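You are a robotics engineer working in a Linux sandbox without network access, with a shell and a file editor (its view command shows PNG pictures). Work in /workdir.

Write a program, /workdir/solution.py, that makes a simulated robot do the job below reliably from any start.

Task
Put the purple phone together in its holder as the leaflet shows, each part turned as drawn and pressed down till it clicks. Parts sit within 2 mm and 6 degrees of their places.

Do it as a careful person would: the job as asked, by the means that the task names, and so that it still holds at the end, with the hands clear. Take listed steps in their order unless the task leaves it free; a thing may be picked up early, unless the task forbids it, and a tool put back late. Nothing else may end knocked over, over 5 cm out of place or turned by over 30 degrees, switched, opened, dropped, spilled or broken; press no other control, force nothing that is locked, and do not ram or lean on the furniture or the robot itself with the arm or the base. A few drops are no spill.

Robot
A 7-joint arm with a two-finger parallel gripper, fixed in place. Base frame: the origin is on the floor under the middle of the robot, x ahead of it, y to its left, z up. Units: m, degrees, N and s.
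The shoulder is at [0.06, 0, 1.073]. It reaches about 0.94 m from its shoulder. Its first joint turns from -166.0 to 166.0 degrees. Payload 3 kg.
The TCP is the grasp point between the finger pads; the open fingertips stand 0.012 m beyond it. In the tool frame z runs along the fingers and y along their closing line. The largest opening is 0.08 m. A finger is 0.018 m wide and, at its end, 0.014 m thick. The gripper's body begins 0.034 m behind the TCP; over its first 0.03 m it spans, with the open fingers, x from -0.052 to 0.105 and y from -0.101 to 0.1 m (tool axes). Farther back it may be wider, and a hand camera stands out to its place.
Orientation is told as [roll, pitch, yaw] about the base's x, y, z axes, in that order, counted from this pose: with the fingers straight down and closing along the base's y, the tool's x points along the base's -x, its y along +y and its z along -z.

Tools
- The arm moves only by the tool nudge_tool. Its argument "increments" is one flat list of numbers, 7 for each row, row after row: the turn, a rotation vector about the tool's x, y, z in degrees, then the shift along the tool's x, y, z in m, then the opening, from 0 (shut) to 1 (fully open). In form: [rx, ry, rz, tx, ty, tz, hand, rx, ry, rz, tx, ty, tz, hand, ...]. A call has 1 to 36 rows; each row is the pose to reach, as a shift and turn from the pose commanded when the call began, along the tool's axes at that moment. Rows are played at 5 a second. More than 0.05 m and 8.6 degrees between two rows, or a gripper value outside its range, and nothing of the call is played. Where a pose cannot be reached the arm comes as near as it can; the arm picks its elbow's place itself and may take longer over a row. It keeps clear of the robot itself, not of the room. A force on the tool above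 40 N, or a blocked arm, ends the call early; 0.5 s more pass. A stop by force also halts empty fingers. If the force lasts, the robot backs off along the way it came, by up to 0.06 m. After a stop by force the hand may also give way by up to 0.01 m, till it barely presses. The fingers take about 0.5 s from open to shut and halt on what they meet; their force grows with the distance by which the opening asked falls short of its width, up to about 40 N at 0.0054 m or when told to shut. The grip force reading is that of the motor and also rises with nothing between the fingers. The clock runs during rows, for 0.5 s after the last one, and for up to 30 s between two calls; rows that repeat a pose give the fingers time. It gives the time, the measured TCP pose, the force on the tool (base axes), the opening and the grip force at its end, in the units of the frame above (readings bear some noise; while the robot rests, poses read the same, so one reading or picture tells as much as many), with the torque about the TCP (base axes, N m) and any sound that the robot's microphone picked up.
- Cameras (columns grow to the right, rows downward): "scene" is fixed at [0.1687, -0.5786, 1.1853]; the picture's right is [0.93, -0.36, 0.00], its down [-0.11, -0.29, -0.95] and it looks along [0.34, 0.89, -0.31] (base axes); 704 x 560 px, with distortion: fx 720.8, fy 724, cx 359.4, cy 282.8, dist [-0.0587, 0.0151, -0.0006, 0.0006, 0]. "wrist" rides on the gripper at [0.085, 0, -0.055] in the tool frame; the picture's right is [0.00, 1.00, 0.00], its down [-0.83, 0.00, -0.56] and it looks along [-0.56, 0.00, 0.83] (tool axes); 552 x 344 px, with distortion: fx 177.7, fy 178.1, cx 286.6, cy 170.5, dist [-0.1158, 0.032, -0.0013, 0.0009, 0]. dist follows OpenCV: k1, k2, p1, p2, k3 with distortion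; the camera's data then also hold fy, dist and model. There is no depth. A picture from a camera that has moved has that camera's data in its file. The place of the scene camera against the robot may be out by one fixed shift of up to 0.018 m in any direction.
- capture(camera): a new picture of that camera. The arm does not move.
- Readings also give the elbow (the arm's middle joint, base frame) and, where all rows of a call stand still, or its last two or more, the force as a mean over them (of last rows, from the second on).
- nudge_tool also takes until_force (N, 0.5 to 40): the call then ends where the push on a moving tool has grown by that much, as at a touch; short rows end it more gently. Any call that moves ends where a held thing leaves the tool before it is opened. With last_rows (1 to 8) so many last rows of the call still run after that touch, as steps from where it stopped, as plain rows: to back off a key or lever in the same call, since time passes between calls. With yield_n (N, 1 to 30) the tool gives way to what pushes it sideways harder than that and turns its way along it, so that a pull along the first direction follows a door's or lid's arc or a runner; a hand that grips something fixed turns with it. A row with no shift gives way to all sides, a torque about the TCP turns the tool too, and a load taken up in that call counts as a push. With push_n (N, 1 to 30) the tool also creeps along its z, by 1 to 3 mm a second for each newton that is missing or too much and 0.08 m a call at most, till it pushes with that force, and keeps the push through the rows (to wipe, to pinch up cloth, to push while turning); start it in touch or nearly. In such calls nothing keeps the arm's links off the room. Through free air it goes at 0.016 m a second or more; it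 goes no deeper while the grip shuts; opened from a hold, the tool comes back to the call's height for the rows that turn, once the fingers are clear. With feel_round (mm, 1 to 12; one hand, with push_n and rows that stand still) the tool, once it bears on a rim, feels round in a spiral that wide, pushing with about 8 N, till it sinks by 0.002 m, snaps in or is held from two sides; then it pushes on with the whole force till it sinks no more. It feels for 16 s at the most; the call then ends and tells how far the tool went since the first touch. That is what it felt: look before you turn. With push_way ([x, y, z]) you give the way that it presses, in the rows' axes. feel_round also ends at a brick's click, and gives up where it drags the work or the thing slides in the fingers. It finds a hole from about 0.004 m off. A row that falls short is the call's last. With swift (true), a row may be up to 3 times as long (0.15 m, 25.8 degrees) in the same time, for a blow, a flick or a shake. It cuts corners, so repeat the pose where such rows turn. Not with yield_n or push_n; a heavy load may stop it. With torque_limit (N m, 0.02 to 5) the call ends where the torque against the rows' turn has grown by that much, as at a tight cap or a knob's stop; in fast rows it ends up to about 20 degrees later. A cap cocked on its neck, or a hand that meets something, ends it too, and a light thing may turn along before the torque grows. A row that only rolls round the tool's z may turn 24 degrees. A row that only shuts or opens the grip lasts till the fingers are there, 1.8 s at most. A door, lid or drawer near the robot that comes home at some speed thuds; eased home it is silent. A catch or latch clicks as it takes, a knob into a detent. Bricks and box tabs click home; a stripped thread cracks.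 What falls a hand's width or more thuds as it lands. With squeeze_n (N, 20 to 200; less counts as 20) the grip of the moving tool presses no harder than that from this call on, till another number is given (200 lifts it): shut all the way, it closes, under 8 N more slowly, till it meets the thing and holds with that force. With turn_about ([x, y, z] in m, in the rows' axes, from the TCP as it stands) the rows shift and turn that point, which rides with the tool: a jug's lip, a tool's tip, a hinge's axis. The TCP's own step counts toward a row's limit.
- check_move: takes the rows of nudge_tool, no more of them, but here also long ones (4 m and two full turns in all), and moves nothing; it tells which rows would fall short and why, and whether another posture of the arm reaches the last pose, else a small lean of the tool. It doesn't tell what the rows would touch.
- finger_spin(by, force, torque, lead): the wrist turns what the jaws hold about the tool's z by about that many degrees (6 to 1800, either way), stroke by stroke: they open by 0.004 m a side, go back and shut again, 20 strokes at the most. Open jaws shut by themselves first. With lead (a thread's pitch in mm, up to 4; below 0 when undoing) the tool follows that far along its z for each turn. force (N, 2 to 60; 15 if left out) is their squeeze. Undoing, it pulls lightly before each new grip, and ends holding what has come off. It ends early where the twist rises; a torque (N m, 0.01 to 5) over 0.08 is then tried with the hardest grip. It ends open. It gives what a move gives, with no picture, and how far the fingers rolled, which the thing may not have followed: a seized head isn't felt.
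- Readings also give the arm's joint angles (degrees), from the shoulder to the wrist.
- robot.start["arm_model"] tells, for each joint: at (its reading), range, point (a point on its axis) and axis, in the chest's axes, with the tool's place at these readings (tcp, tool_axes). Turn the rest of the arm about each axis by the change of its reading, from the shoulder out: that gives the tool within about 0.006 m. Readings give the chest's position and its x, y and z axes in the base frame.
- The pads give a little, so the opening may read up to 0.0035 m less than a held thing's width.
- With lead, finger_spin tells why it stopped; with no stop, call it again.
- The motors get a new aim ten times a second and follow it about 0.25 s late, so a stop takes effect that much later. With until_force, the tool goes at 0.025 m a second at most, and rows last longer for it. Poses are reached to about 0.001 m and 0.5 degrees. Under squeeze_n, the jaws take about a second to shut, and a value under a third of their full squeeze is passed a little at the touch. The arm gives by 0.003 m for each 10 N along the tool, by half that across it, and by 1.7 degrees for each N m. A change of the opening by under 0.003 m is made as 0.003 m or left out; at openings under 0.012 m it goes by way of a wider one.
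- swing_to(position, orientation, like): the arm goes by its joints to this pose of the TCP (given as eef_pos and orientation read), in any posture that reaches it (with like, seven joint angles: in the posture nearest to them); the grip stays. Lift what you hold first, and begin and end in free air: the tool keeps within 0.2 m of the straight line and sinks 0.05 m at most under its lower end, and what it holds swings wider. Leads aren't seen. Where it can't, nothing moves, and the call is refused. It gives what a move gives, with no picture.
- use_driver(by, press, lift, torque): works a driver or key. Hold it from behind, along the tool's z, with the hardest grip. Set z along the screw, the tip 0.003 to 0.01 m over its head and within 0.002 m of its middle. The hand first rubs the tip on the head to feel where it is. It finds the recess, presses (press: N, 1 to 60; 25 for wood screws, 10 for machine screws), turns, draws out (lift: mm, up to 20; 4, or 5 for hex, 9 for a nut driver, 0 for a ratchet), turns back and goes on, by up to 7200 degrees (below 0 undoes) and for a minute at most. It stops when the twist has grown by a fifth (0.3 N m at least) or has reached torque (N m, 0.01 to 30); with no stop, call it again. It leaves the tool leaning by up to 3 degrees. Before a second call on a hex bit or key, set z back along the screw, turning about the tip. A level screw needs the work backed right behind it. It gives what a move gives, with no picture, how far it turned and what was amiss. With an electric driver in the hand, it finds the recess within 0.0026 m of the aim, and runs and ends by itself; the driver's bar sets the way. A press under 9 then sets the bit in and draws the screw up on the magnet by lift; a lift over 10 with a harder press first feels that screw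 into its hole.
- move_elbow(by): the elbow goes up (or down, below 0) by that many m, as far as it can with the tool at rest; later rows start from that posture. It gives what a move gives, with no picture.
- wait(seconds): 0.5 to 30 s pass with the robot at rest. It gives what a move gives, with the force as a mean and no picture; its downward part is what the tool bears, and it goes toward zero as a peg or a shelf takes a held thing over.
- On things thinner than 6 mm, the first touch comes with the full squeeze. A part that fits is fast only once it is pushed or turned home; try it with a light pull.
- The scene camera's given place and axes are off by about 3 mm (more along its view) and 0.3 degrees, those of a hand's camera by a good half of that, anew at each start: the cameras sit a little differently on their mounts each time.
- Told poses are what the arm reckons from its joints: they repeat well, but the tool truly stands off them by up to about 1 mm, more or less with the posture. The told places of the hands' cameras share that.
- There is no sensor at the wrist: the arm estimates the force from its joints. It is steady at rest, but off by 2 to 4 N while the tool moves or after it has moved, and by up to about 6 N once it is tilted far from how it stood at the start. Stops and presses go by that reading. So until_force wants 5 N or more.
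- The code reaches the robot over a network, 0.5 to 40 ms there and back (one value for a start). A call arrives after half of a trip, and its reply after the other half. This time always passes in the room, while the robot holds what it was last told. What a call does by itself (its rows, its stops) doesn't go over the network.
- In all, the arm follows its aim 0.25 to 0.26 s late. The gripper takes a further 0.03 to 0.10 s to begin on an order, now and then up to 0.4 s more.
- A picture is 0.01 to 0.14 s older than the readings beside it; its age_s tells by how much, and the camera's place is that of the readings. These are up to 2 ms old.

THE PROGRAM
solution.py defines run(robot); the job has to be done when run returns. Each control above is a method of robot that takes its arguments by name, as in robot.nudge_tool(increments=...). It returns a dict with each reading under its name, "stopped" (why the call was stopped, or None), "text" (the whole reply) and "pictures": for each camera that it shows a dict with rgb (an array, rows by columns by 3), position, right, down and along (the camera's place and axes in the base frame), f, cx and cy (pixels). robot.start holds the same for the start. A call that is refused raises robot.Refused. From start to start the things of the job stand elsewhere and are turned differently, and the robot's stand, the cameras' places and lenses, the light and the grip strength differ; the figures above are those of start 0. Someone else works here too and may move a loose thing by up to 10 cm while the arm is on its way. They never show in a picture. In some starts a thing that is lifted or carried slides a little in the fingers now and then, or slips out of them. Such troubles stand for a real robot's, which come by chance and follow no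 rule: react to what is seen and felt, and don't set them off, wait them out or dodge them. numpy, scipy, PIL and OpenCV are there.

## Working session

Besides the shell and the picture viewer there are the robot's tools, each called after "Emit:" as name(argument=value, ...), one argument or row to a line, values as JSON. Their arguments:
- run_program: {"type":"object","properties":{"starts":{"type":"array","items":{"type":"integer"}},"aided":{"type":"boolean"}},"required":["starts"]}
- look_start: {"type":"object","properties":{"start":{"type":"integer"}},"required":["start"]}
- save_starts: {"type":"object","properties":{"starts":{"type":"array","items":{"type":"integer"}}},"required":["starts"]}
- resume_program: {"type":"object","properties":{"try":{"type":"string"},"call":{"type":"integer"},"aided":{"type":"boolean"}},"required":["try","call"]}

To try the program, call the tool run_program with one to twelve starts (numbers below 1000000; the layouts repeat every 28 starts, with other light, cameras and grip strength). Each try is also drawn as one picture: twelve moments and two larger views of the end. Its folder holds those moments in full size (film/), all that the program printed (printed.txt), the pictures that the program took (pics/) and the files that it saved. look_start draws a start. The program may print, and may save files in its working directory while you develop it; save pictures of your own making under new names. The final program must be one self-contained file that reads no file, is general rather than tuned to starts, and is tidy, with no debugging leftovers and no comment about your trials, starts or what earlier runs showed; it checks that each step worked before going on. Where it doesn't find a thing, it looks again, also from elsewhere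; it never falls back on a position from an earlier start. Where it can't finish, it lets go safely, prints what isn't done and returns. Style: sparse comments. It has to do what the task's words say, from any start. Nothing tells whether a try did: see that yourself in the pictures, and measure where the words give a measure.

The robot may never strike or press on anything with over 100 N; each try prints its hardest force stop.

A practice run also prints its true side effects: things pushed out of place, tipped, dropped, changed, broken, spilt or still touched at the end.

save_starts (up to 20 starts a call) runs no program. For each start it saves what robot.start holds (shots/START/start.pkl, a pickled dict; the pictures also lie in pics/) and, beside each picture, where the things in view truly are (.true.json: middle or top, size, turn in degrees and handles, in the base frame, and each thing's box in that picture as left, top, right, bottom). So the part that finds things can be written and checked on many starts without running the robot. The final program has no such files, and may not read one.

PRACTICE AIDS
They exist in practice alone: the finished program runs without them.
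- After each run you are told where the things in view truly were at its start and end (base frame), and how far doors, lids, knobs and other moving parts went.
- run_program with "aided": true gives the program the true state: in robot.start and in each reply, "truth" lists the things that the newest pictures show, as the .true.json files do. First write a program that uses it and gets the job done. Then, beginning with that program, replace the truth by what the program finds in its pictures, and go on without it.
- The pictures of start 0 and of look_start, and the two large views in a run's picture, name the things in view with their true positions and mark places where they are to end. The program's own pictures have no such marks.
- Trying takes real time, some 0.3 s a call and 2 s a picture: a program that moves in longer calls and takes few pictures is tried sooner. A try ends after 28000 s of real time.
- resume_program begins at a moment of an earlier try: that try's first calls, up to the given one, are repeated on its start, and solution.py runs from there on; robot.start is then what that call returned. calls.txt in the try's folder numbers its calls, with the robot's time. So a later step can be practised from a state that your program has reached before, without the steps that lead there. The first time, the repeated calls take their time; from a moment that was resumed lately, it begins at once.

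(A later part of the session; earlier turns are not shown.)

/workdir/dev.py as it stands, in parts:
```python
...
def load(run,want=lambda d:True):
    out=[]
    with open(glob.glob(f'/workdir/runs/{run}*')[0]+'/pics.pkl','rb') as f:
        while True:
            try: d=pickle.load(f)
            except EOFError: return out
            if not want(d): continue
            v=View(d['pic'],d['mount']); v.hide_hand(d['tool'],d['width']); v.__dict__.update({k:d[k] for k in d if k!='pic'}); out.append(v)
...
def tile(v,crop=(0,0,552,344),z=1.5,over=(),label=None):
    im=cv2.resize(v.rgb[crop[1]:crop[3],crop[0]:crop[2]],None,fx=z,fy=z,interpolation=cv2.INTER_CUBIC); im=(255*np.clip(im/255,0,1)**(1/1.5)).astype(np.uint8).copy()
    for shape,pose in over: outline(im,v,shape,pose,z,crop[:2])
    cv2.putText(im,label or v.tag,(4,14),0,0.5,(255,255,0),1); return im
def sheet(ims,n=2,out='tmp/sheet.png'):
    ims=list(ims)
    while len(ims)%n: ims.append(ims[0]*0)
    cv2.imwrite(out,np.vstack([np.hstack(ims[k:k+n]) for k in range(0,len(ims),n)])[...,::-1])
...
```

Emit:
run_program(
  starts=[66,67,68,69,84,85],
  aided=true,
)

```text
start 66: the program ran to its end; ended at 40 s after 25 calls; force stops 0; side effects: none; picture: runs/053_start66/film.png
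truly, at the start (base frame, m): phone chassis middle [0.477, 0.511, 0.755], turned -93.0 degrees; logic board middle [0.571, 0.507, 0.753], turned -93.0 degrees; port board middle [0.639, 0.173, 0.753], turned -85.0 degrees; selfie camera middle [0.643, 0.119, 0.753], turned -85.0 degrees; ear speaker middle [0.648, 0.065, 0.753], turned -85.0 degrees; headphone module middle [0.653, 0.011, 0.753], turned -85.0 degrees; speaker block middle [0.589, 0.168, 0.754], turned -85.0 degrees; coin motor middle [0.593, 0.114, 0.753], turned -85.0 degrees; wide camera middle [0.598, 0.061, 0.753], turned -85.0 degrees; zoom camera middle [0.603, 0.007, 0.753], turned -85.0 degrees; square shield middle [0.537, 0.164, 0.752], turned -85.0 degrees; long shield middle [0.542, 0.11, 0.752], turned -85.0 degrees; micro sim middle [0.546, 0.056, 0.751], turned -85.0 degrees; memory card middle [0.551, 0.002, 0.751], turned -85.0 degrees; link board middle [0.485, 0.159, 0.752], turned -85.0 degrees; pouch battery middle [0.703, 0.151, 0.753], turned -85.0 degrees
truly, at the end (base frame, m): phone chassis middle [0.477, 0.511, 0.755], turned -93.0 degrees; logic board middle [0.571, 0.507, 0.753], turned -93.0 degrees; port board middle [0.639, 0.173, 0.753], turned -85.0 degrees; selfie camera middle [0.643, 0.119, 0.753], turned -85.0 degrees; ear speaker middle [0.648, 0.065, 0.753], turned -85.0 degrees; headphone module middle [0.653, 0.011, 0.753], turned -85.0 degrees; speaker block middle [0.589, 0.168, 0.754], turned -85.0 degrees; coin motor middle [0.593, 0.114, 0.753], turned -85.0 degrees; wide camera middle [0.598, 0.061, 0.753], turned -85.0 degrees; zoom camera middle [0.603, 0.007, 0.753], turned -85.0 degrees; square shield middle [0.537, 0.164, 0.752], turned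 -85.0 degrees; long shield middle [0.542, 0.11, 0.752], turned -85.0 degrees; micro sim middle [0.546, 0.056, 0.751], turned -85.0 degrees; memory card middle [0.551, 0.002, 0.751], turned -85.0 degrees; link board middle [0.485, 0.159, 0.752], turned -85.0 degrees; pouch battery middle [0.703, 0.151, 0.753], turned -85.0 degrees
Stopped: the holder was not found. Not fitted: chassis, port board, logic board, headphone module, ear speaker, selfie camera, coin motor, speaker block, square shield, zoom camera, wide camera, memory card, micro sim, long shield, link board, pouch battery, antenna cover, charging coil, back shell, camera bezel.

start 67: the program ran to its end; ended at 9194 s after 4003 calls; force stops 11, the hardest at 40 N; side effects: none; picture: runs/053_start67/film.png
truly, at the start (base frame, m): phone chassis middle [0.468, 0.56, 0.755], turned -89.0 degrees; logic board middle [0.562, 0.562, 0.753], turned -89.0 degrees; port board middle [0.605, 0.218, 0.753], turned -88.0 degrees; selfie camera middle [0.606, 0.164, 0.753], turned -88.0 degrees; ear speaker middle [0.607, 0.11, 0.753], turned -88.0 degrees; headphone module middle [0.609, 0.056, 0.753], turned -88.0 degrees; speaker block middle [0.555, 0.216, 0.754], turned -88.0 degrees; coin motor middle [0.556, 0.162, 0.753], turned -88.0 degrees; wide camera middle [0.557, 0.108, 0.753], turned -88.0 degrees; zoom camera middle [0.559, 0.054, 0.753], turned -88.0 degrees; square shield middle [0.503, 0.215, 0.752], turned -88.0 degrees; long shield middle [0.504, 0.161, 0.752], turned -88.0 degrees; micro sim middle [0.506, 0.107, 0.751], turned -88.0 degrees; memory card middle [0.507, 0.053, 0.751], turned -88.0 degrees; link board middle [0.451, 0.214, 0.752], turned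 -88.0 degrees; pouch battery middle [0.667, 0.192, 0.753], turned -88.0 degrees
truly, at the end (base frame, m): phone chassis middle [0.625, 0.36, 0.758], turned -90.0 degrees; micro sim middle [0.549, 0.155, 0.743], turned -91.0 degrees; memory card middle [0.502, 0.038, 0.743], turned 3.0 degrees; antenna cover middle [0.485, 0.174, 0.746], turned -171.0 degrees; back shell middle [0.625, 0.36, 0.761], turned -90.0 degrees; camera bezel middle [0.483, 0.132, 0.749], turned 26.0 degrees; large parts rest middle [0.561, 0.562, 0.748], turned -89.0 degrees; power bank top middle [0.6, 0.778, 0.756], turned -90.0 degrees; plus plate middle [0.515, 0.778, 0.752], turned -90.0 degrees; port cover middle [0.685, 0.75, 0.754], turned 0.0 degrees; button cap middle [0.685, 0.81, 0.754], turned -90.0 degrees; power bank parts rest middle [0.6, 0.84, 0.748], turned -90.0 degrees; torch reflector middle [0.685, 0.87, 0.755], turned -90.0 degrees; control board middle [0.598, 0.902, 0.757], turned -90.0 degrees; minus plate middle [0.515, 0.902, 0.752], turned -90.0 degrees; charge display middle [0.685, 0.93, 0.755], turned -90.0 degrees

start 68: the program ran to its end; ended at 8106 s after 3964 calls; force stops 1, the hardest at 40 N; side effects: none; picture: runs/053_start68/film.png
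truly, at the start (base frame, m): phone chassis middle [0.449, 0.548, 0.755], turned -84.0 degrees; logic board middle [0.543, 0.557, 0.753], turned -84.0 degrees; port board middle [0.562, 0.174, 0.753], turned -90.0 degrees; selfie camera middle [0.562, 0.12, 0.753], turned -90.0 degrees; ear speaker middle [0.562, 0.066, 0.753], turned -90.0 degrees; headphone module middle [0.562, 0.012, 0.753], turned -90.0 degrees; speaker block middle [0.512, 0.174, 0.754], turned -90.0 degrees; coin motor middle [0.512, 0.12, 0.753], turned -90.0 degrees; wide camera middle [0.512, 0.066, 0.753], turned -90.0 degrees; zoom camera middle [0.512, 0.012, 0.753], turned -90.0 degrees; square shield middle [0.46, 0.174, 0.752], turned -90.0 degrees; long shield middle [0.46, 0.12, 0.752], turned -90.0 degrees; micro sim middle [0.46, 0.066, 0.751], turned -90.0 degrees; memory card middle [0.46, 0.012, 0.751], turned -90.0 degrees; link board middle [0.408, 0.174, 0.752], turned -90.0 degrees; pouch battery middle [0.624, 0.147, 0.753], turned -90.0 degrees
truly, at the end (base frame, m): phone chassis middle [0.575, 0.36, 0.758], turned -90.0 degrees; micro sim middle [0.509, 0.245, 0.74], turned -90.0 degrees; back shell middle [0.575, 0.36, 0.761], turned -90.0 degrees; camera bezel middle [0.554, 0.402, 0.765], turned 93.0 degrees; large parts rest middle [0.545, 0.558, 0.748], turned -84.0 degrees; port cover middle [0.635, 0.75, 0.754], turned 0.0 degrees; power bank top middle [0.55, 0.778, 0.756], turned -90.0 degrees; button cap middle [0.635, 0.81, 0.754], turned -90.0 degrees; power bank parts rest middle [0.55, 0.84, 0.748], turned -90.0 degrees; torch reflector middle [0.635, 0.87, 0.755], turned -90.0 degrees; charge display middle [0.635, 0.93, 0.755], turned -90.0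 degrees; phone leaflet middle [0.855, 0.337, 0.873], turned -94.0 degrees

start 69: the program ran to its end; ended at 4944 s after 2683 calls; force stops 2, the hardest at 40 N; side effects: none; picture: runs/053_start69/film.png
truly, at the start (base frame, m): phone chassis middle [0.519, 0.583, 0.755], turned -96.0 degrees; logic board middle [0.612, 0.574, 0.753], turned -96.0 degrees; port board middle [0.669, 0.198, 0.753], turned -91.0 degrees; selfie camera middle [0.668, 0.144, 0.753], turned -91.0 degrees; ear speaker middle [0.667, 0.09, 0.753], turned -91.0 degrees; headphone module middle [0.666, 0.036, 0.753], turned -91.0 degrees; speaker block middle [0.619, 0.199, 0.754], turned -91.0 degrees; coin motor middle [0.618, 0.145, 0.753], turned -91.0 degrees; wide camera middle [0.617, 0.091, 0.753], turned -91.0 degrees; zoom camera middle [0.616, 0.037, 0.753], turned -91.0 degrees; square shield middle [0.567, 0.2, 0.752], turned -91.0 degrees; long shield middle [0.566, 0.146, 0.752], turned -91.0 degrees; micro sim middle [0.565, 0.092, 0.751], turned -91.0 degrees; memory card middle [0.564, 0.038, 0.751], turned -91.0 degrees; link board middle [0.515, 0.201, 0.752], turned -91.0 degrees; pouch battery middle [0.73, 0.17, 0.753], turned -91.0 degrees
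truly, at the end (base frame, m): phone chassis middle [0.675, 0.36, 0.758], turned -90.0 degrees; long shield middle [0.599, 0.372, 0.741], turned -89.0 degrees; back shell middle [0.675, 0.36, 0.761], turned -91.0 degrees; camera bezel middle [0.664, 0.403, 0.764], turned -90.0 degrees; large parts rest middle [0.61, 0.574, 0.748], turned -96.0 degrees; phone leaflet middle [0.971, 0.431, 0.873], turned -86.0 degrees; small parts rest middle [0.623, 0.119, 0.748], turned -91.0 degrees; port cover middle [0.735, 0.75, 0.754], turned 0.0 degrees; power bank top middle [0.65, 0.778, 0.756], turned -90.0 degrees; plus plate middle [0.565, 0.778, 0.752], turned -90.0 degrees

start 84: the program ran to its end; ended at 6124 s after 2849 calls; force stops 2, the hardest at 40 N; side effects: none; picture: runs/053_start84/film.png
truly, at the start (base frame, m): phone chassis middle [0.483, 0.607, 0.755], turned -93.0 degrees; logic board middle [0.577, 0.601, 0.753], turned -93.0 degrees; port board middle [0.617, 0.217, 0.753], turned -85.0 degrees; selfie camera middle [0.622, 0.163, 0.753], turned -85.0 degrees; ear speaker middle [0.626, 0.109, 0.753], turned -85.0 degrees; headphone module middle [0.63, 0.055, 0.753], turned -85.0 degrees; speaker block middle [0.567, 0.212, 0.754], turned -85.0 degrees; coin motor middle [0.572, 0.159, 0.753], turned -85.0 degrees; wide camera middle [0.576, 0.105, 0.753], turned -85.0 degrees; zoom camera middle [0.581, 0.051, 0.753], turned -85.0 degrees; square shield middle [0.515, 0.208, 0.752], turned -85.0 degrees; long shield middle [0.52, 0.154, 0.752], turned -85.0 degrees; micro sim middle [0.524, 0.101, 0.751], turned -85.0 degrees; memory card middle [0.529, 0.047, 0.751], turned -85.0 degrees; link board middle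 [0.464, 0.204, 0.752], turned -85.0 degrees; pouch battery middle [0.681, 0.195, 0.753], turned -85.0 degrees
truly, at the end (base frame, m): phone chassis middle [0.625, 0.36, 0.758], turned -90.0 degrees; port board middle [0.613, 0.255, 0.746], turned -85.0 degrees; micro sim middle [0.558, 0.335, 0.74], turned -90.0 degrees; antenna cover middle [0.502, 0.257, 0.745], turned -30.0 degrees; back shell middle [0.625, 0.36, 0.761], turned -90.0 degrees; camera bezel middle [0.614, 0.403, 0.764], turned -90.0 degrees; large parts rest middle [0.575, 0.601, 0.748], turned -93.0 degrees; phone leaflet middle [0.893, 0.279, 0.873], turned -98.0 degrees; small parts rest middle [0.578, 0.133, 0.748], turned -85.0 degrees; port cover middle [0.685, 0.75, 0.754], turned 0.0 degrees; power bank top middle [0.6, 0.778, 0.756], turned -90.0 degrees; plus plate middle [0.515, 0.778, 0.752], turned -90.0 degrees

start 85: the program ran to its end; ended at 2707 s after 1755 calls; force stops 2, the hardest at 40 N; side effects: none; picture: runs/053_start85/film.png
truly, at the start (base frame, m): phone chassis middle [0.473, 0.525, 0.755], turned -95.0 degrees; logic board middle [0.567, 0.516, 0.753], turned -95.0 degrees; port board middle [0.652, 0.129, 0.753], turned -86.0 degrees; selfie camera middle [0.656, 0.076, 0.753], turned -86.0 degrees; ear speaker middle [0.66, 0.022, 0.753], turned -86.0 degrees; headphone module middle [0.665, -0.032, 0.753], turned -86.0 degrees; speaker block middle [0.602, 0.126, 0.754], turned -86.0 degrees; coin motor middle [0.606, 0.072, 0.753], turned -86.0 degrees; wide camera middle [0.611, 0.018, 0.753], turned -86.0 degrees; zoom camera middle [0.615, -0.036, 0.753], turned -86.0 degrees; square shield middle [0.55, 0.121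, 0.752], turned -86.0 degrees; long shield middle [0.555, 0.068, 0.752], turned -86.0 degrees; micro sim middle [0.559, 0.014, 0.751], turned -86.0 degrees; memory card middle [0.563, -0.04, 0.751], turned -86.0 degrees; link board middle [0.499, 0.117, 0.752], turned -86.0 degrees; pouch battery middle [0.716, 0.107, 0.753], turned -86.0 degrees
truly, at the end (base frame, m): phone chassis middle [0.625, 0.31, 0.758], turned -90.0 degrees; memory card middle [0.619, 0.187, 0.74], turned -85.0 degrees; back shell middle [0.625, 0.31, 0.761], turned -90.0 degrees; camera bezel middle [0.614, 0.353, 0.764], turned -90.0 degrees; large parts rest middle [0.565, 0.517, 0.748], turned -95.0 degrees; phone leaflet middle [0.902, 0.228, 0.873], turned -94.0 degrees; small parts rest middle [0.612, 0.046, 0.748], turned -86.0 degrees; port cover middle [0.685, 0.7, 0.754], turned 0.0 degrees; power bank top middle [0.6, 0.728, 0.756], turned -90.0 degrees; plus plate middle [0.515, 0.728, 0.752], turned -90.0 degrees
```

```bash
cd /workdir; python3 summ.py 053
```

```text
== runs/053_start66
== runs/053_start67
chassis inj@-35 -25 6 y0 t2 f+ g5.3U noclick
logic bo inj@-165 -51 -4 y2 t8 f+ g3.6 back(-0 1 2 y-1 t0) 40N FORCE@-200 -155 -0 y-0 t0 f+ g1.3 back(0 1 2 y1 t0) CLICK
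headphon turn@-20 -78 -11 y69 t0 inj@-20 -78 -11 y69 t0 f+ g4.0 40N back(-0 0 2 y10 t0) CLICK
speaker  gave gave gave 40N gave 40N gave 40N CLICK
zoom cam turn@54 -106 -8 y-19 t90 inj@54 -106 -8 y-19 t90 F+ g8.6 turn@100 -139 -11 y12 t180 F+ g2.3 turn@54 -106 -8 y159 t90 F+ g8.6 turn@53 -104 -8 y166 t90 F+ g8.6 turn@177 -150 -5 y76 t90 F+ g8.6 40N turn@52 -106 -11 y160 t0 f+ g3.0 ba
memory c notheld@306 -120 2 y1 t99 F+ g2.7 40N FORCE@292 -116 16 y3 t174 F+ slid@-11 -8 0 y-176 t180 F+ slid@-0 -9 0 y-178 t180 F+ slid@-4 4 0 y2 t180 F+ slid@3 1 0 y1 t180 F+ g2.7 notheld@321 -124 -3 y107 t114 F+ g2.5 notheld@320 -133 -10
micro si f+ f- g5.5 notheld@226 -101 -4 y30 t61 f+ slid@0 -13 -0 y23 t0 f+ slid@-31 0 0 y22 t0 f+ slid@-26 0 0 y15 t0 f+ slid@-29 1 0 y13 t0 f+ slid@-12 0 0 y7 t0 f+ slid@-14 0 0 y4 t0 f+ slid@-19 1 0 y-0 t0 f+ slid@-14 2 0 y-1 t0 f+ slid@
antenna  F? g1.6 nodown F? F? g1.2 nodown F? F? F? F? g1.7 nodown F? F? F? F? F? F? F? F? f? F? F? g1.7 nodown F? F? F? F? F? F? F? F? f? F? F? noroom F? F? F? F? F? F? F? f? F? F? noroom F? F? F? F? g1.2 notheld@ F? F? F? F? F? F? F? F? F
back she f? g6.2U CLICK
camera b F? F? F? g6.6 turn@ F? F? g3.2 notheld@ F? F? F? F? F? F? F? F? f? F? noroom F? F? F? g3.1 40N notheld@ F? F? F? F? F? F? F? f? F? noroom F? F? F? F? F? F? F? f? F? noroom F? F? F? F? F? F? F? f? F? noroom F? F? F? f? F? F? F? f? 
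== runs/053_start68
chassis inj@-36 -22 5 y1 t2 f+ g6.2U noclick
port boa turn@40 -100 -12 y159 t174 inj@40 -100 -12 y159 t174 F+ g3.0 turn@78 -111 -12 y-113 t174 F+ g3.0 turn@55 -103 -7 y162 t90 F+ F- f-! g13. turn@116 -138 -12 y146 t174 F+ g3.0 turn@55 -103 -7 y162 t90 F+ F- f-! g13. turn@57 -101 -12 
logic bo inj@-90 -14 1 y3 t13 f+ g3.7 back(0 0 1 y0 t0) 40N FORCE@-187 -124 -1 y6 t0 f+ g1.7 back(0 0 1 y0 t0) CLICK
headphon turn@52 -104 -10 y70 t90 inj@52 -104 -10 y70 t90 F+ g7.7 turn@170 -147 -7 y160 t90 F+ g7.7 turn@94 -122 -10 y-173 t90 F+ g7.7 turn@105 -122 -10 y-21 t90 F+ g7.7 turn@52 -104 -12 y-110 t180 F+ g2.7 turn@65 -109 -12 y160 t180 f-! f-
selfie c inj@239 -14 -1 y-0 t0 f+ g5.0U CLICK
speaker  inj@146 -35 -5 y3 t90 F+ g11. turn@69 -106 -6 y119 t90 F+ g14. turn@93 -137 -11 y-149 t0 f+ g4.9U CLICK
zoom cam turn@14 -98 -12 y66 t0 inj@14 -98 -12 y66 t0 f+ g3.0U CLICK
memory c inj@213 -89 -11 y-1 t0 f+ slid@12 1 -0 y1 t0 f+ slid@12 0 -0 y1 t0 f+ slid@7 1 -0 y0 t0 f+ slid@3 -3 -0 y1 t0 f+ slid@1 0 -0 y1 t0 f+ g3.1 back(2 -0 -1 y-2 t0) CLICK
micro si inj@250 -88 -11 y-0 t0 f+ slid@11 0 -0 y1 t0 f+ slid@17 1 -0 y1 t0 f+ slid@13 0 -0 y0 t0 f+ slid@17 0 -0 y-1 t0 f+ slid@9 0 -0 y0 t0 f+ slid@4 0 -0 y0 t0 f+ slid@0 0 -0 y1 t0 f+ g3.1 back(1 -0 -1 y1 t0) SLIP@136 -55 -14 y1 t0 f+ s
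link boa inj@73 -68 -13 y-62 t180 F+ g1.0 turn@51 -103 -13 y160 t180 F+ g1.0 turn@30 -95 -13 y-110 t0 f+ g2.3 back(-0 0 -0 y-150 t0) CLICK
back she inj@ f? g6.2 back() f? g6.2U CLICK
camera b f? g4.1 back() noclick f? F? F? F? f? F? F? F? f? F? F? noroom F? F? F? F? F? F? F? F? F? noroom f? f? f? F? F? F? f? F? noroom f? F? F? F? F? F? F? F? F? F? noroom f? f? f? F? F? F? F? F? F? noroom f? F? f? F? F? F? F? F? F? f? F
== runs/053_start69
coin mot inj@187 -31 -9 y-1 t0 f+ g4.0U CLICK
speaker  gave CLICK
wide cam inj@160 -82 -9 y-1 t0 f+ g3.0U CLICK
memory c inj@187 -81 -11 y-1 t0 f+ slid@16 0 -0 y-1 t0 f+ slid@11 1 -0 y1 t0 f+ slid@5 0 -0 y1 t0 f+ slid@2 0 -1 y1 t0 f+ slid@-1 6 -1 y1 t24 f+ g2.4 back(-0 -0 -0 y1 t0) CLICK
micro si inj@259 -96 -11 y-1 t0 f+ slid@-12 1 -0 y-0 t0 f+ slid@-9 1 -0 y1 t0 f+ slid@-15 2 -0 y1 t0 f+ slid@-10 1 -0 y-0 t0 f+ slid@-3 0 -0 y-0 t0 f+ slid@-0 -1 -0 y1 t0 f+ g3.1 back(-0 -0 -0 y-1 t0) CLICK
long shi inj@-12 -75 -13 y1 t180 F- F- f-! g0.8 notheld@-12 -75 -13 y1 t180 F- F- f-! F- F- F- F- F- F- F- F- F- g14. notheld@-12 -75 -13 y1 t180 F- F- F- F- F- F- F- F- f-! F- F- g0.8 notheld@-12 -75 -13 y1 t180 F- F- F- F- F- F- F- F- F-
pouch ba f+ g4.0U CLICK
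charging CLICK 40N
back she noclick f? noclick f? g6.2U CLICK
== runs/053_start84
port boa inj@106 -12 -8 y5 t32 f+ noroom f+ noroom f+ noroom f+ noroom f+ noroom f+ noroom f+ noroom f+ noroom f+ noroom f+ noroom f+ noroom f+ noroom f+ noroom GIVEUP
selfie c inj@16 -90 -12 y-1 t0 f+ g3.0U CLICK
speaker  gave gave gave gave gave CLICK
square s inj@134 -83 -10 y4 t0 f+ g2.1 back(-0 -1 -0 y-1 t0) CLICK
zoom cam inj@206 -27 -9 y5 t0 f+ g3.0 back(-0 -0 0 y0 t0) CLICK
memory c inj@182 -78 -11 y3 t0 f+ slid@17 0 -0 y-1 t0 f+ slid@14 1 -0 y-0 t0 f+ slid@14 0 -0 y1 t0 f+ slid@5 0 -0 y-0 t0 f+ slid@3 0 -0 y0 t0 f+ slid@-0 4 -1 y1 t0 f+ slid@0 1 -1 y1 t23 f+ g2.7 back(-0 -0 -1 y-0 t0) CLICK
micro si inj@107 -71 -14 y-10 t180 F+ slid@2 -1 -0 y-3 t180 F+ slid@2 1 -0 y1 t180 F+ slid@0 -2 -0 y0 t180 F+ slid@0 -1 -0 y0 t180 F+ slid@3 -0 -0 y1 t180 F+ slid@-0 -1 -0 y0 t180 F+ slid@-0 -1 -0 y0 t180 F+ slid@1 -1 -0 y1 t180 F+ slid@2 
long shi inj@132 -83 -10 y4 t0 f+ g2.2 back(-0 -0 -0 y0 t0) CLICK
link boa turn@81 -110 -13 y84 t180 inj@81 -110 -13 y84 t180 F+ g1.0 turn@95 -120 -13 y160 t180 F+ g1.0 turn@66 -111 -13 y160 t180 F+ g1.0 turn@35 -99 -13 y-21 t0 f+ g2.3U CLICK
antenna  turn@ inj@ F? g1.2 turn@ F? noroom F? F? F? F? g1.9 notheld@ F? g2.0 nodown F? F? g2.1 nodown F? F? F? F? F? F? F? f? F? F? F? g2.5 nodown F? F? F? g2.2 notheld@ F? F? F? F? F? F? F? F? F? F? F? noroom F? F? F? F? noroom F? F? F? 
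camera b inj@ f? g2.1U CLICK
== runs/053_start85
port boa inj@124 4 -12 y-56 t0 f+ g1.3 back(0 -0 1 y0 t0) CLICK
selfie c inj@148 -105 -10 y10 t90 F+ g4.6 turn@38 -58 -12 y-88 t0 f+ g3.0 back(0 -0 1 y-90 t0) CLICK
speaker  gave gave CLICK
memory c inj@142 -46 -14 y3 t0 f+ slid@2 -3 -0 y-1 t0 f+ slid@1 -1 -0 y1 t0 f+ slid@-1 -0 -0 y0 t0 f+ slid@-0 0 -0 y-0 t0 f+ slid@1 0 -0 y-0 t0 f+ 40N slid@5 7 -0 y-3 t0 f+ slid@-0 -0 -0 y1 t0 f+ slid@1 -2 -0 y1 t0 f+ slid@-1 0 -0 y1 t0 f+
micro si inj@212 -46 -11 y4 t0 f+ slid@13 -0 -0 y-0 t0 f+ slid@31 -0 -0 y1 t0 f+ slid@20 -0 -0 y-0 t0 f+ slid@7 -0 -0 y1 t0 f+ slid@3 3 -1 y-0 t0 f+ slid@2 -1 -1 y0 t0 f+ g3.1 back(0 -0 -0 y-1 t0) CLICK
long shi inj@213 -98 -10 y4 t0 f+ g2.1 back(0 -1 0 y-2 t0) CLICK
antenna  inj@ f? g4.7 back() CLICK
charging CLICK 40N
back she inj@ f? g6.2U CLICK
camera b inj@ f? g2.1U CLICK
```

```bash
cd /workdir
cat runs/053_start66/log.txt | cut -c1-200; cat > t5.py <<'E'
from dev import *
vs=load('053_start66')
print(len(vs))
sheet([tile(v,z=0.75,label=str(i)) for i,v in enumerate(vs[:9])],3)
E
python3 t5.py; ls runs/053_start66/pics | head -3
```

```text
   2 survey [281.04   4.87 754.    28.5 ] 0.06
   5 survey [625.52 308.89 754.   -90.  ] 0.44
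   7 survey [289.65 881.33 754.    -1.  ] 0.19
  10 survey [ 698.5  -283.34  754.    -89.  ] 0.35
  14 survey [-274.69  903.08  754.      4.  ] 0.3
  15    >> None None ["uld meet the robot's body; short by 0.037 m and 4.0 degrees)"] [0.2, -2.8, 0.5] [36.4, -95.4, 37.2, 173.8, 37.9, 100.1, 13.0]
  15    >> None None ["uld meet the robot's body; short by 0.034 m and 4.0 degrees)"] [0.3, -2.8, 0.4] [36.4, -95.3, 37.2, 173.7, 37.8, 100.1, 13.1]
  17    >> None None ["uld meet the robot's body; short by 0.034 m and 3.0 degrees)"] [0.5, -2.7, 0.4] [36.4, -95.3, 37.2, 173.7, 37.8, 100.1, 13.0]
  18 survey [ 366.5  -181.54  754.    -94.  ] 0.41
11
000_scene.json
000_scene.png
000_wrist.json
```

View /workdir/tmp/sheet.png

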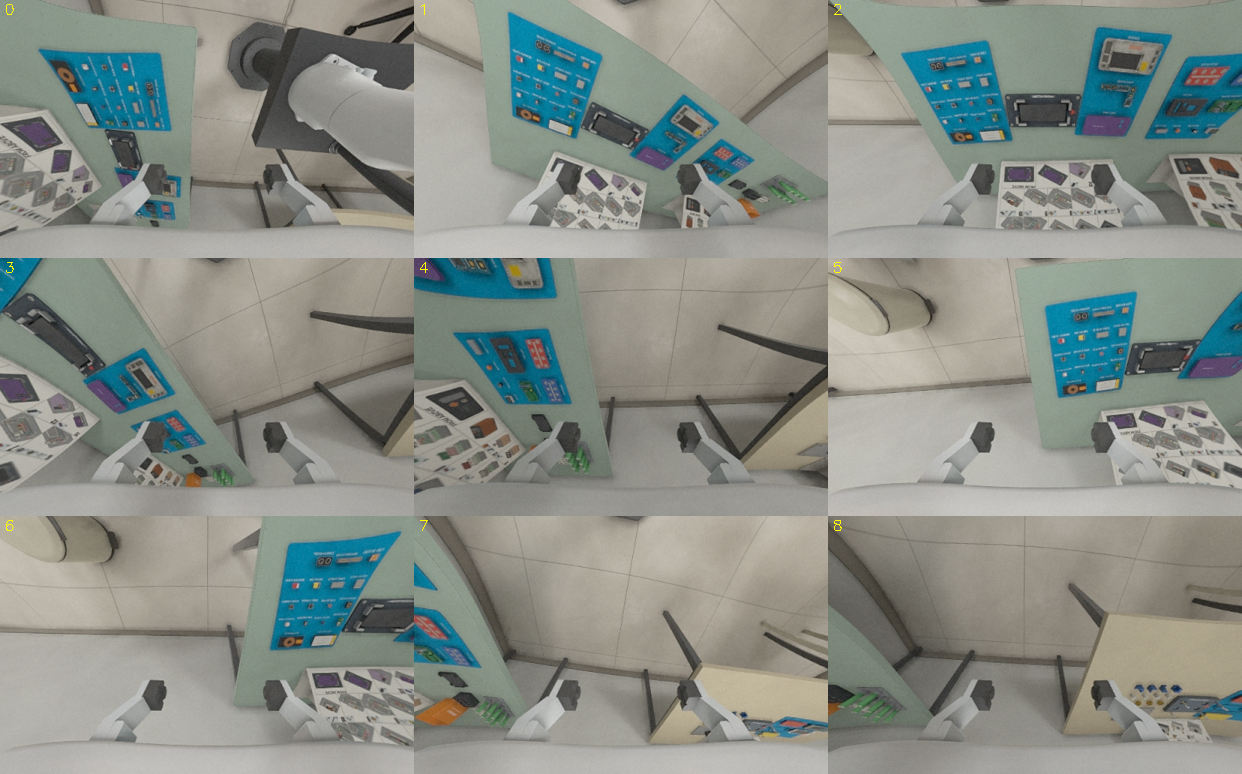

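```bash
cd /workdir && ls && wc -l src/*
```

```text
__pycache__
a.py
arm0.py
arm1.py
arm2.py
ba.pkl
ba.py
bench.py
build.sh
dev.py
ed.py
engine.py
ev.py
ex1.py
ex10.py
ex2.py
ex3.py
ex4.py
ex5.py
ex6.py
ex7.py
ex8.py
ex9.py
feat.py
geom.py
hyp.py
lib0.py
mk.py
models0.py
mos.py
ortho2.py
pics
refine.py
refine2.py
runs
seats.py
shots
show.py
solution.py
src
src_v1
src_v2
src_v3
src_v4
start0
summ.py
sweep.py
t1.py
t2.py
t3.py
t4.py
t5.py
t6.py
tmp
tr.py
vis.py
x1.py
x10.py
x11.py
x12.py
x13.py
x14.py
x15.py
x16.py
x17.py
x18.py
x19.py
x2.py
x20.py
x21.py
x22.py
x23.py
x24.py
x3.py
x4.py
x5.py
x6.py
x7.py
x8.py
x9.py
xh.py
   31 src/dev_tail.py
   58 src/p1_geometry.py
   85 src/p2_shapes.py
  106 src/p3_parts.py
  293 src/p4_vision.py
  186 src/p5_arm.py
  543 src/p6_job.py
 1302 total
```

```bash
cd /workdir && cat src/p1* src/p2*
```

```text
"""Puts the purple phone together in its holder. Lengths are in mm, angles in degrees, poses are 4x4 matrices."""
from dataclasses import dataclass, replace
from itertools import product

import cv2
import numpy as np
from scipy.spatial.transform import Rotation


# ---------------------------------------------------------------- geometry

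def twist(values):
    pose = np.eye(4)
    pose[:3, :3] = Rotation.from_rotvec(values[3:6], degrees=True).as_matrix()
    pose[:3, 3] = values[:3]
    return pose


def untwist(pose):
    return np.r_[pose[:3, 3], Rotation.from_matrix(pose[:3, :3]).as_rotvec(degrees=True)]


def frame(x=0.0, y=0.0, z=0.0, yaw=0.0):
    return twist([x, y, z, 0, 0, yaw])


def at_height(pose, z):
    return frame(z=z - pose[2, 3]) @ pose


def inv(pose):
    return np.linalg.inv(pose)


def apply(pose, points):
    return np.asarray(points, float) @ pose[:3, :3].T + pose[:3, 3]


def yaw_of(pose):
    return np.degrees(np.arctan2(-pose[0, 1], pose[1, 1]))


def tilt_of(pose):
    return np.degrees(np.arccos(min(pose[2, 2], 1.0)))


def levelled(pose):
    return frame(*pose[:3, 3], yaw_of(pose))


def wrap(angle, period=360.0):
    return (angle + period / 2) % period - period / 2


def apart(a, b):
    return np.hypot(*(a[:2, 3] - b[:2, 3]))


# ---------------------------------------------------------------- the kit
# A shape is a list of rounded boxes (x, y, length, width, radius, foot, top, colour), lowest first.

def slab(length, width, radius, top, colour, x=0, y=0, foot=0):
    return x, y, length, width, radius, foot, top, colour


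def mark(x, y, length, width, z, colour, radius=0.2):
    return x, y, length, width, radius, z, z, colour


def disc(x, y, diameter, z, colour):
    return mark(x, y, diameter, diameter, z, colour, diameter / 2)


def camera_module(size, colour):
    return [slab(size, size, 0.6, 3, "black"), mark(0, 0, size - 0.3, size - 0.3, 3, colour),
            slab(0.78 * size, 0.78 * size, 0.39 * size, 3.6, "lens", foot=3), disc(0, 0, 0.56 * size, 3.7, "glass")]


def shield(length, width, holes):
    return [slab(length, width, 0.6, 2.15, "steel")] + [disc(x, y, 1, 2.15, "black") for x, y in holes]


def fence(x, y, length, width):
    return [slab(length - 2.5, 0.9, 0.1, 2.6, "tin", x, y + side * width / 2, 1.3) for side in (-1, 1)] + \
        [slab(0.9, width - 2.5, 0.1, 2.6, "tin", x + side * length / 2, y, 1.3) for side in (-1, 1)]


def card_reader(x, width):
    return [slab(13, width, 0.3, 2.8, "chip", x, -21, 1.3)] + \
        [mark(x + i * 3.5, -21 + j * 2, 2.3, 1.3, 2.8, "gold") for i in (-1, 0, 1) for j in (-1, 1)]


CORNERS = [(i, j) for i in (-1, 1) for j in (-1, 1)]
SCREWS = [disc(93 * i, 43 * j, size, -6.85, colour) for size, colour in ((7.8, "silver"), (3.3, "black"))
          for i, j in CORNERS]
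HOLDER = [slab(202.5, 102.5, 6, -7.8, "slate", foot=-13.8), disc(-84.5, 0, 12, -7.8, "red"),
          mark(0, -45.7, 55, 5, -7.8, "tin"), *SCREWS, slab(126, 50, 2, 0, "chip", foot=-7.8),
          *[slab(22, 6, 0.3, 3.1, "steel", 59.1 * i, 36.4 * j, -7.8) for i, j in CORNERS],
          *[slab(6, 22, 0.3, 3.1, "steel", 73.3 * i, 22 * j, -7.8) for i, j in CORNERS]]
CHASSIS_MARKS = [mark(-43, 15.85, 16, 20, 1.85, "yellow", 0.5), mark(9, 8.85, 72, 34, 1.85, "black"),
                 mark(-6, -21.1, 32, 8, 1.85, "pink", 1)]
BOARD_MARKS = [mark(-39, 17, 10.5, 12.5, 1.4, "chip"), mark(-11, -21, 23.5, 5.4, 1.4, "chip"),
               mark(-39, -3, 8, 8, 1.4, "black"), mark(-39, -19, 10, 10, 1.4, "black"),
               mark(-39, -3, 5.5, 5.5, 1.4, "gold"), mark(-39, -19, 5.5, 5.5, 1.4, "gold"),
               mark(47.5, -21.1, 2.7, 8.1, 1.4, "gold"), *card_reader(15.5, 10), *card_reader(34, 9),
               *fence(-39, 17, 18.6, 20.6), *fence(-39, -3, 11.6, 11.6), *fence(-39, -19, 13.6, 13.6),
               *fence(-11, -21, 31.6, 13.6)]
SHAPES = {
    "chassis": [slab(140, 66, 9, 3.6, "silver"), *CHASSIS_MARKS, mark(-61.5, 15.7, 8.6, 7.6, 2, "grey"),
                mark(-61.5, 0, 6.6, 12.6, 2, "grey"), mark(-61.5, -16, 7.6, 7.6, 2, "grey"),
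                disc(57.5, 23.6, 7.6, 2, "grey"), mark(57.9, 8.2, 13.6, 14.6, 2, "grey"),
                mark(57.5, -14.8, 13.6, 24.2, 2, "grey")],
    "port board": [slab(15, 25.5, 0.5, 1.3, "green"), mark(-4, -6.3, 2.7, 8.2, 1.5, "gold"),
                   slab(7, 8.8, 0.8, 4.3, "steel", 4, 6.2, 1.3)],
    "logic board": [slab(22, 58, 0.5, 1.3, "teal", x=-39), slab(100, 16, 0.5, 1.3, "teal", y=-21), *BOARD_MARKS],
    "headphone module": [slab(10, 9, 1, 4, "white"), mark(3.15, 0, 2.5, 6.9, 4, "orange")],
    "ear speaker": [slab(7.9, 13.9, 1.5, 3.9, "black"), mark(0, 0, 4.6, 10.5, 4, "steel", 2.2)],
    "selfie camera": camera_module(8.9, "blue"),
    "coin motor": [slab(9, 9, 4.5, 4, "steel"), disc(0, 0, 6.4, 4.1, "red")],
    "speaker block": [slab(14.9, 15.9, 2, 4.9, "black"), mark(0, 0, 10.1, 12.1, 5, "copper", 3),
                      mark(0, 0, 5.9, 7.9, 5, "chip", 1.8)],
    "square shield": shield(17, 19, [(5 * i, 4.75 * j) for i in (-1, 0, 1) for j in (-1, 1)]),
    "zoom camera": camera_module(9.9, "brass"),
    "wide camera": camera_module(12, "steel"),
    "memory card": [slab(15, 11, 0.8, 0.7, "red"), mark(-5, 0, 4, 9.6, 0.7, "white")],
    "micro sim": [slab(15, 12, 0.8, 0.7, "yellow"), mark(-4.9, 0, 3.5, 10.1, 0.7, "navy")],
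    "long shield": shield(30, 12, [(4.6 * (i - 2.5), 3 * j) for i in range(6) for j in (-1, 1)]),
    "link board": [slab(15, 11, 0.5, 2.3, "black"), mark(0, 0, 14.8, 10.7, 2.3, "steel"),
                   mark(0, 0, 6.3, 10.4, 2.3, "orange")],
    "pouch battery": [slab(75.6, 37.6, 1.5, 4, "black"), mark(-32, 0, 9.8, 34.4, 4, "yellow", 1),
                      mark(5.1, 0, 62.4, 34.4, 4, "white", 1)],
    "antenna cover": [slab(7.6, 2.2, 0.3, 4.5, "grey", y=-24), slab(7.6, 2.2, 0.3, 4.5, "grey", y=24),
                      slab(7.6, 50, 0.6, 5.7, "tin", foot=4.5),
                      *[mark(x * s, y * s, length, width, 5.7, "brass") for s in (-1, 1)
                        for x, y, length, width in ((0, 20.9, 5.2, 1.3), (2, 14.5, 1.3, 14), (-2, 12, 1.3, 19))]],
    "charging coil": [slab(75.6, 37.6, 0.5, 0.85, "black"), mark(-26.9, 0, 20.4, 12.5, 0.9, "orange"),
                      disc(5.1, 0, 35.1, 0.9, "copper"), disc(5.1, 0, 12.7, 0.9, "black")],
    "back shell": [slab(140.2, 66.1, 9, 5.2, "purple"), mark(28, 0, 29, 4, 5.2, "lilac"),
                   disc(-43, -3, 9.4, 4.9, "mat"), disc(-43, -19, 9.4, 4.9, "mat")],
    "camera bezel": [slab(17, 33, 3.5, 2.1, "steel"), mark(0, 0, 16.2, 32.3, 2.1, "black", 3),
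                     *[disc(0, y, size, 2.1, colour) for size, colour in ((11.2, "silver"), (9, "black"), (4.4, "navy"))
                       for y in (-8, 8)]],
}
```

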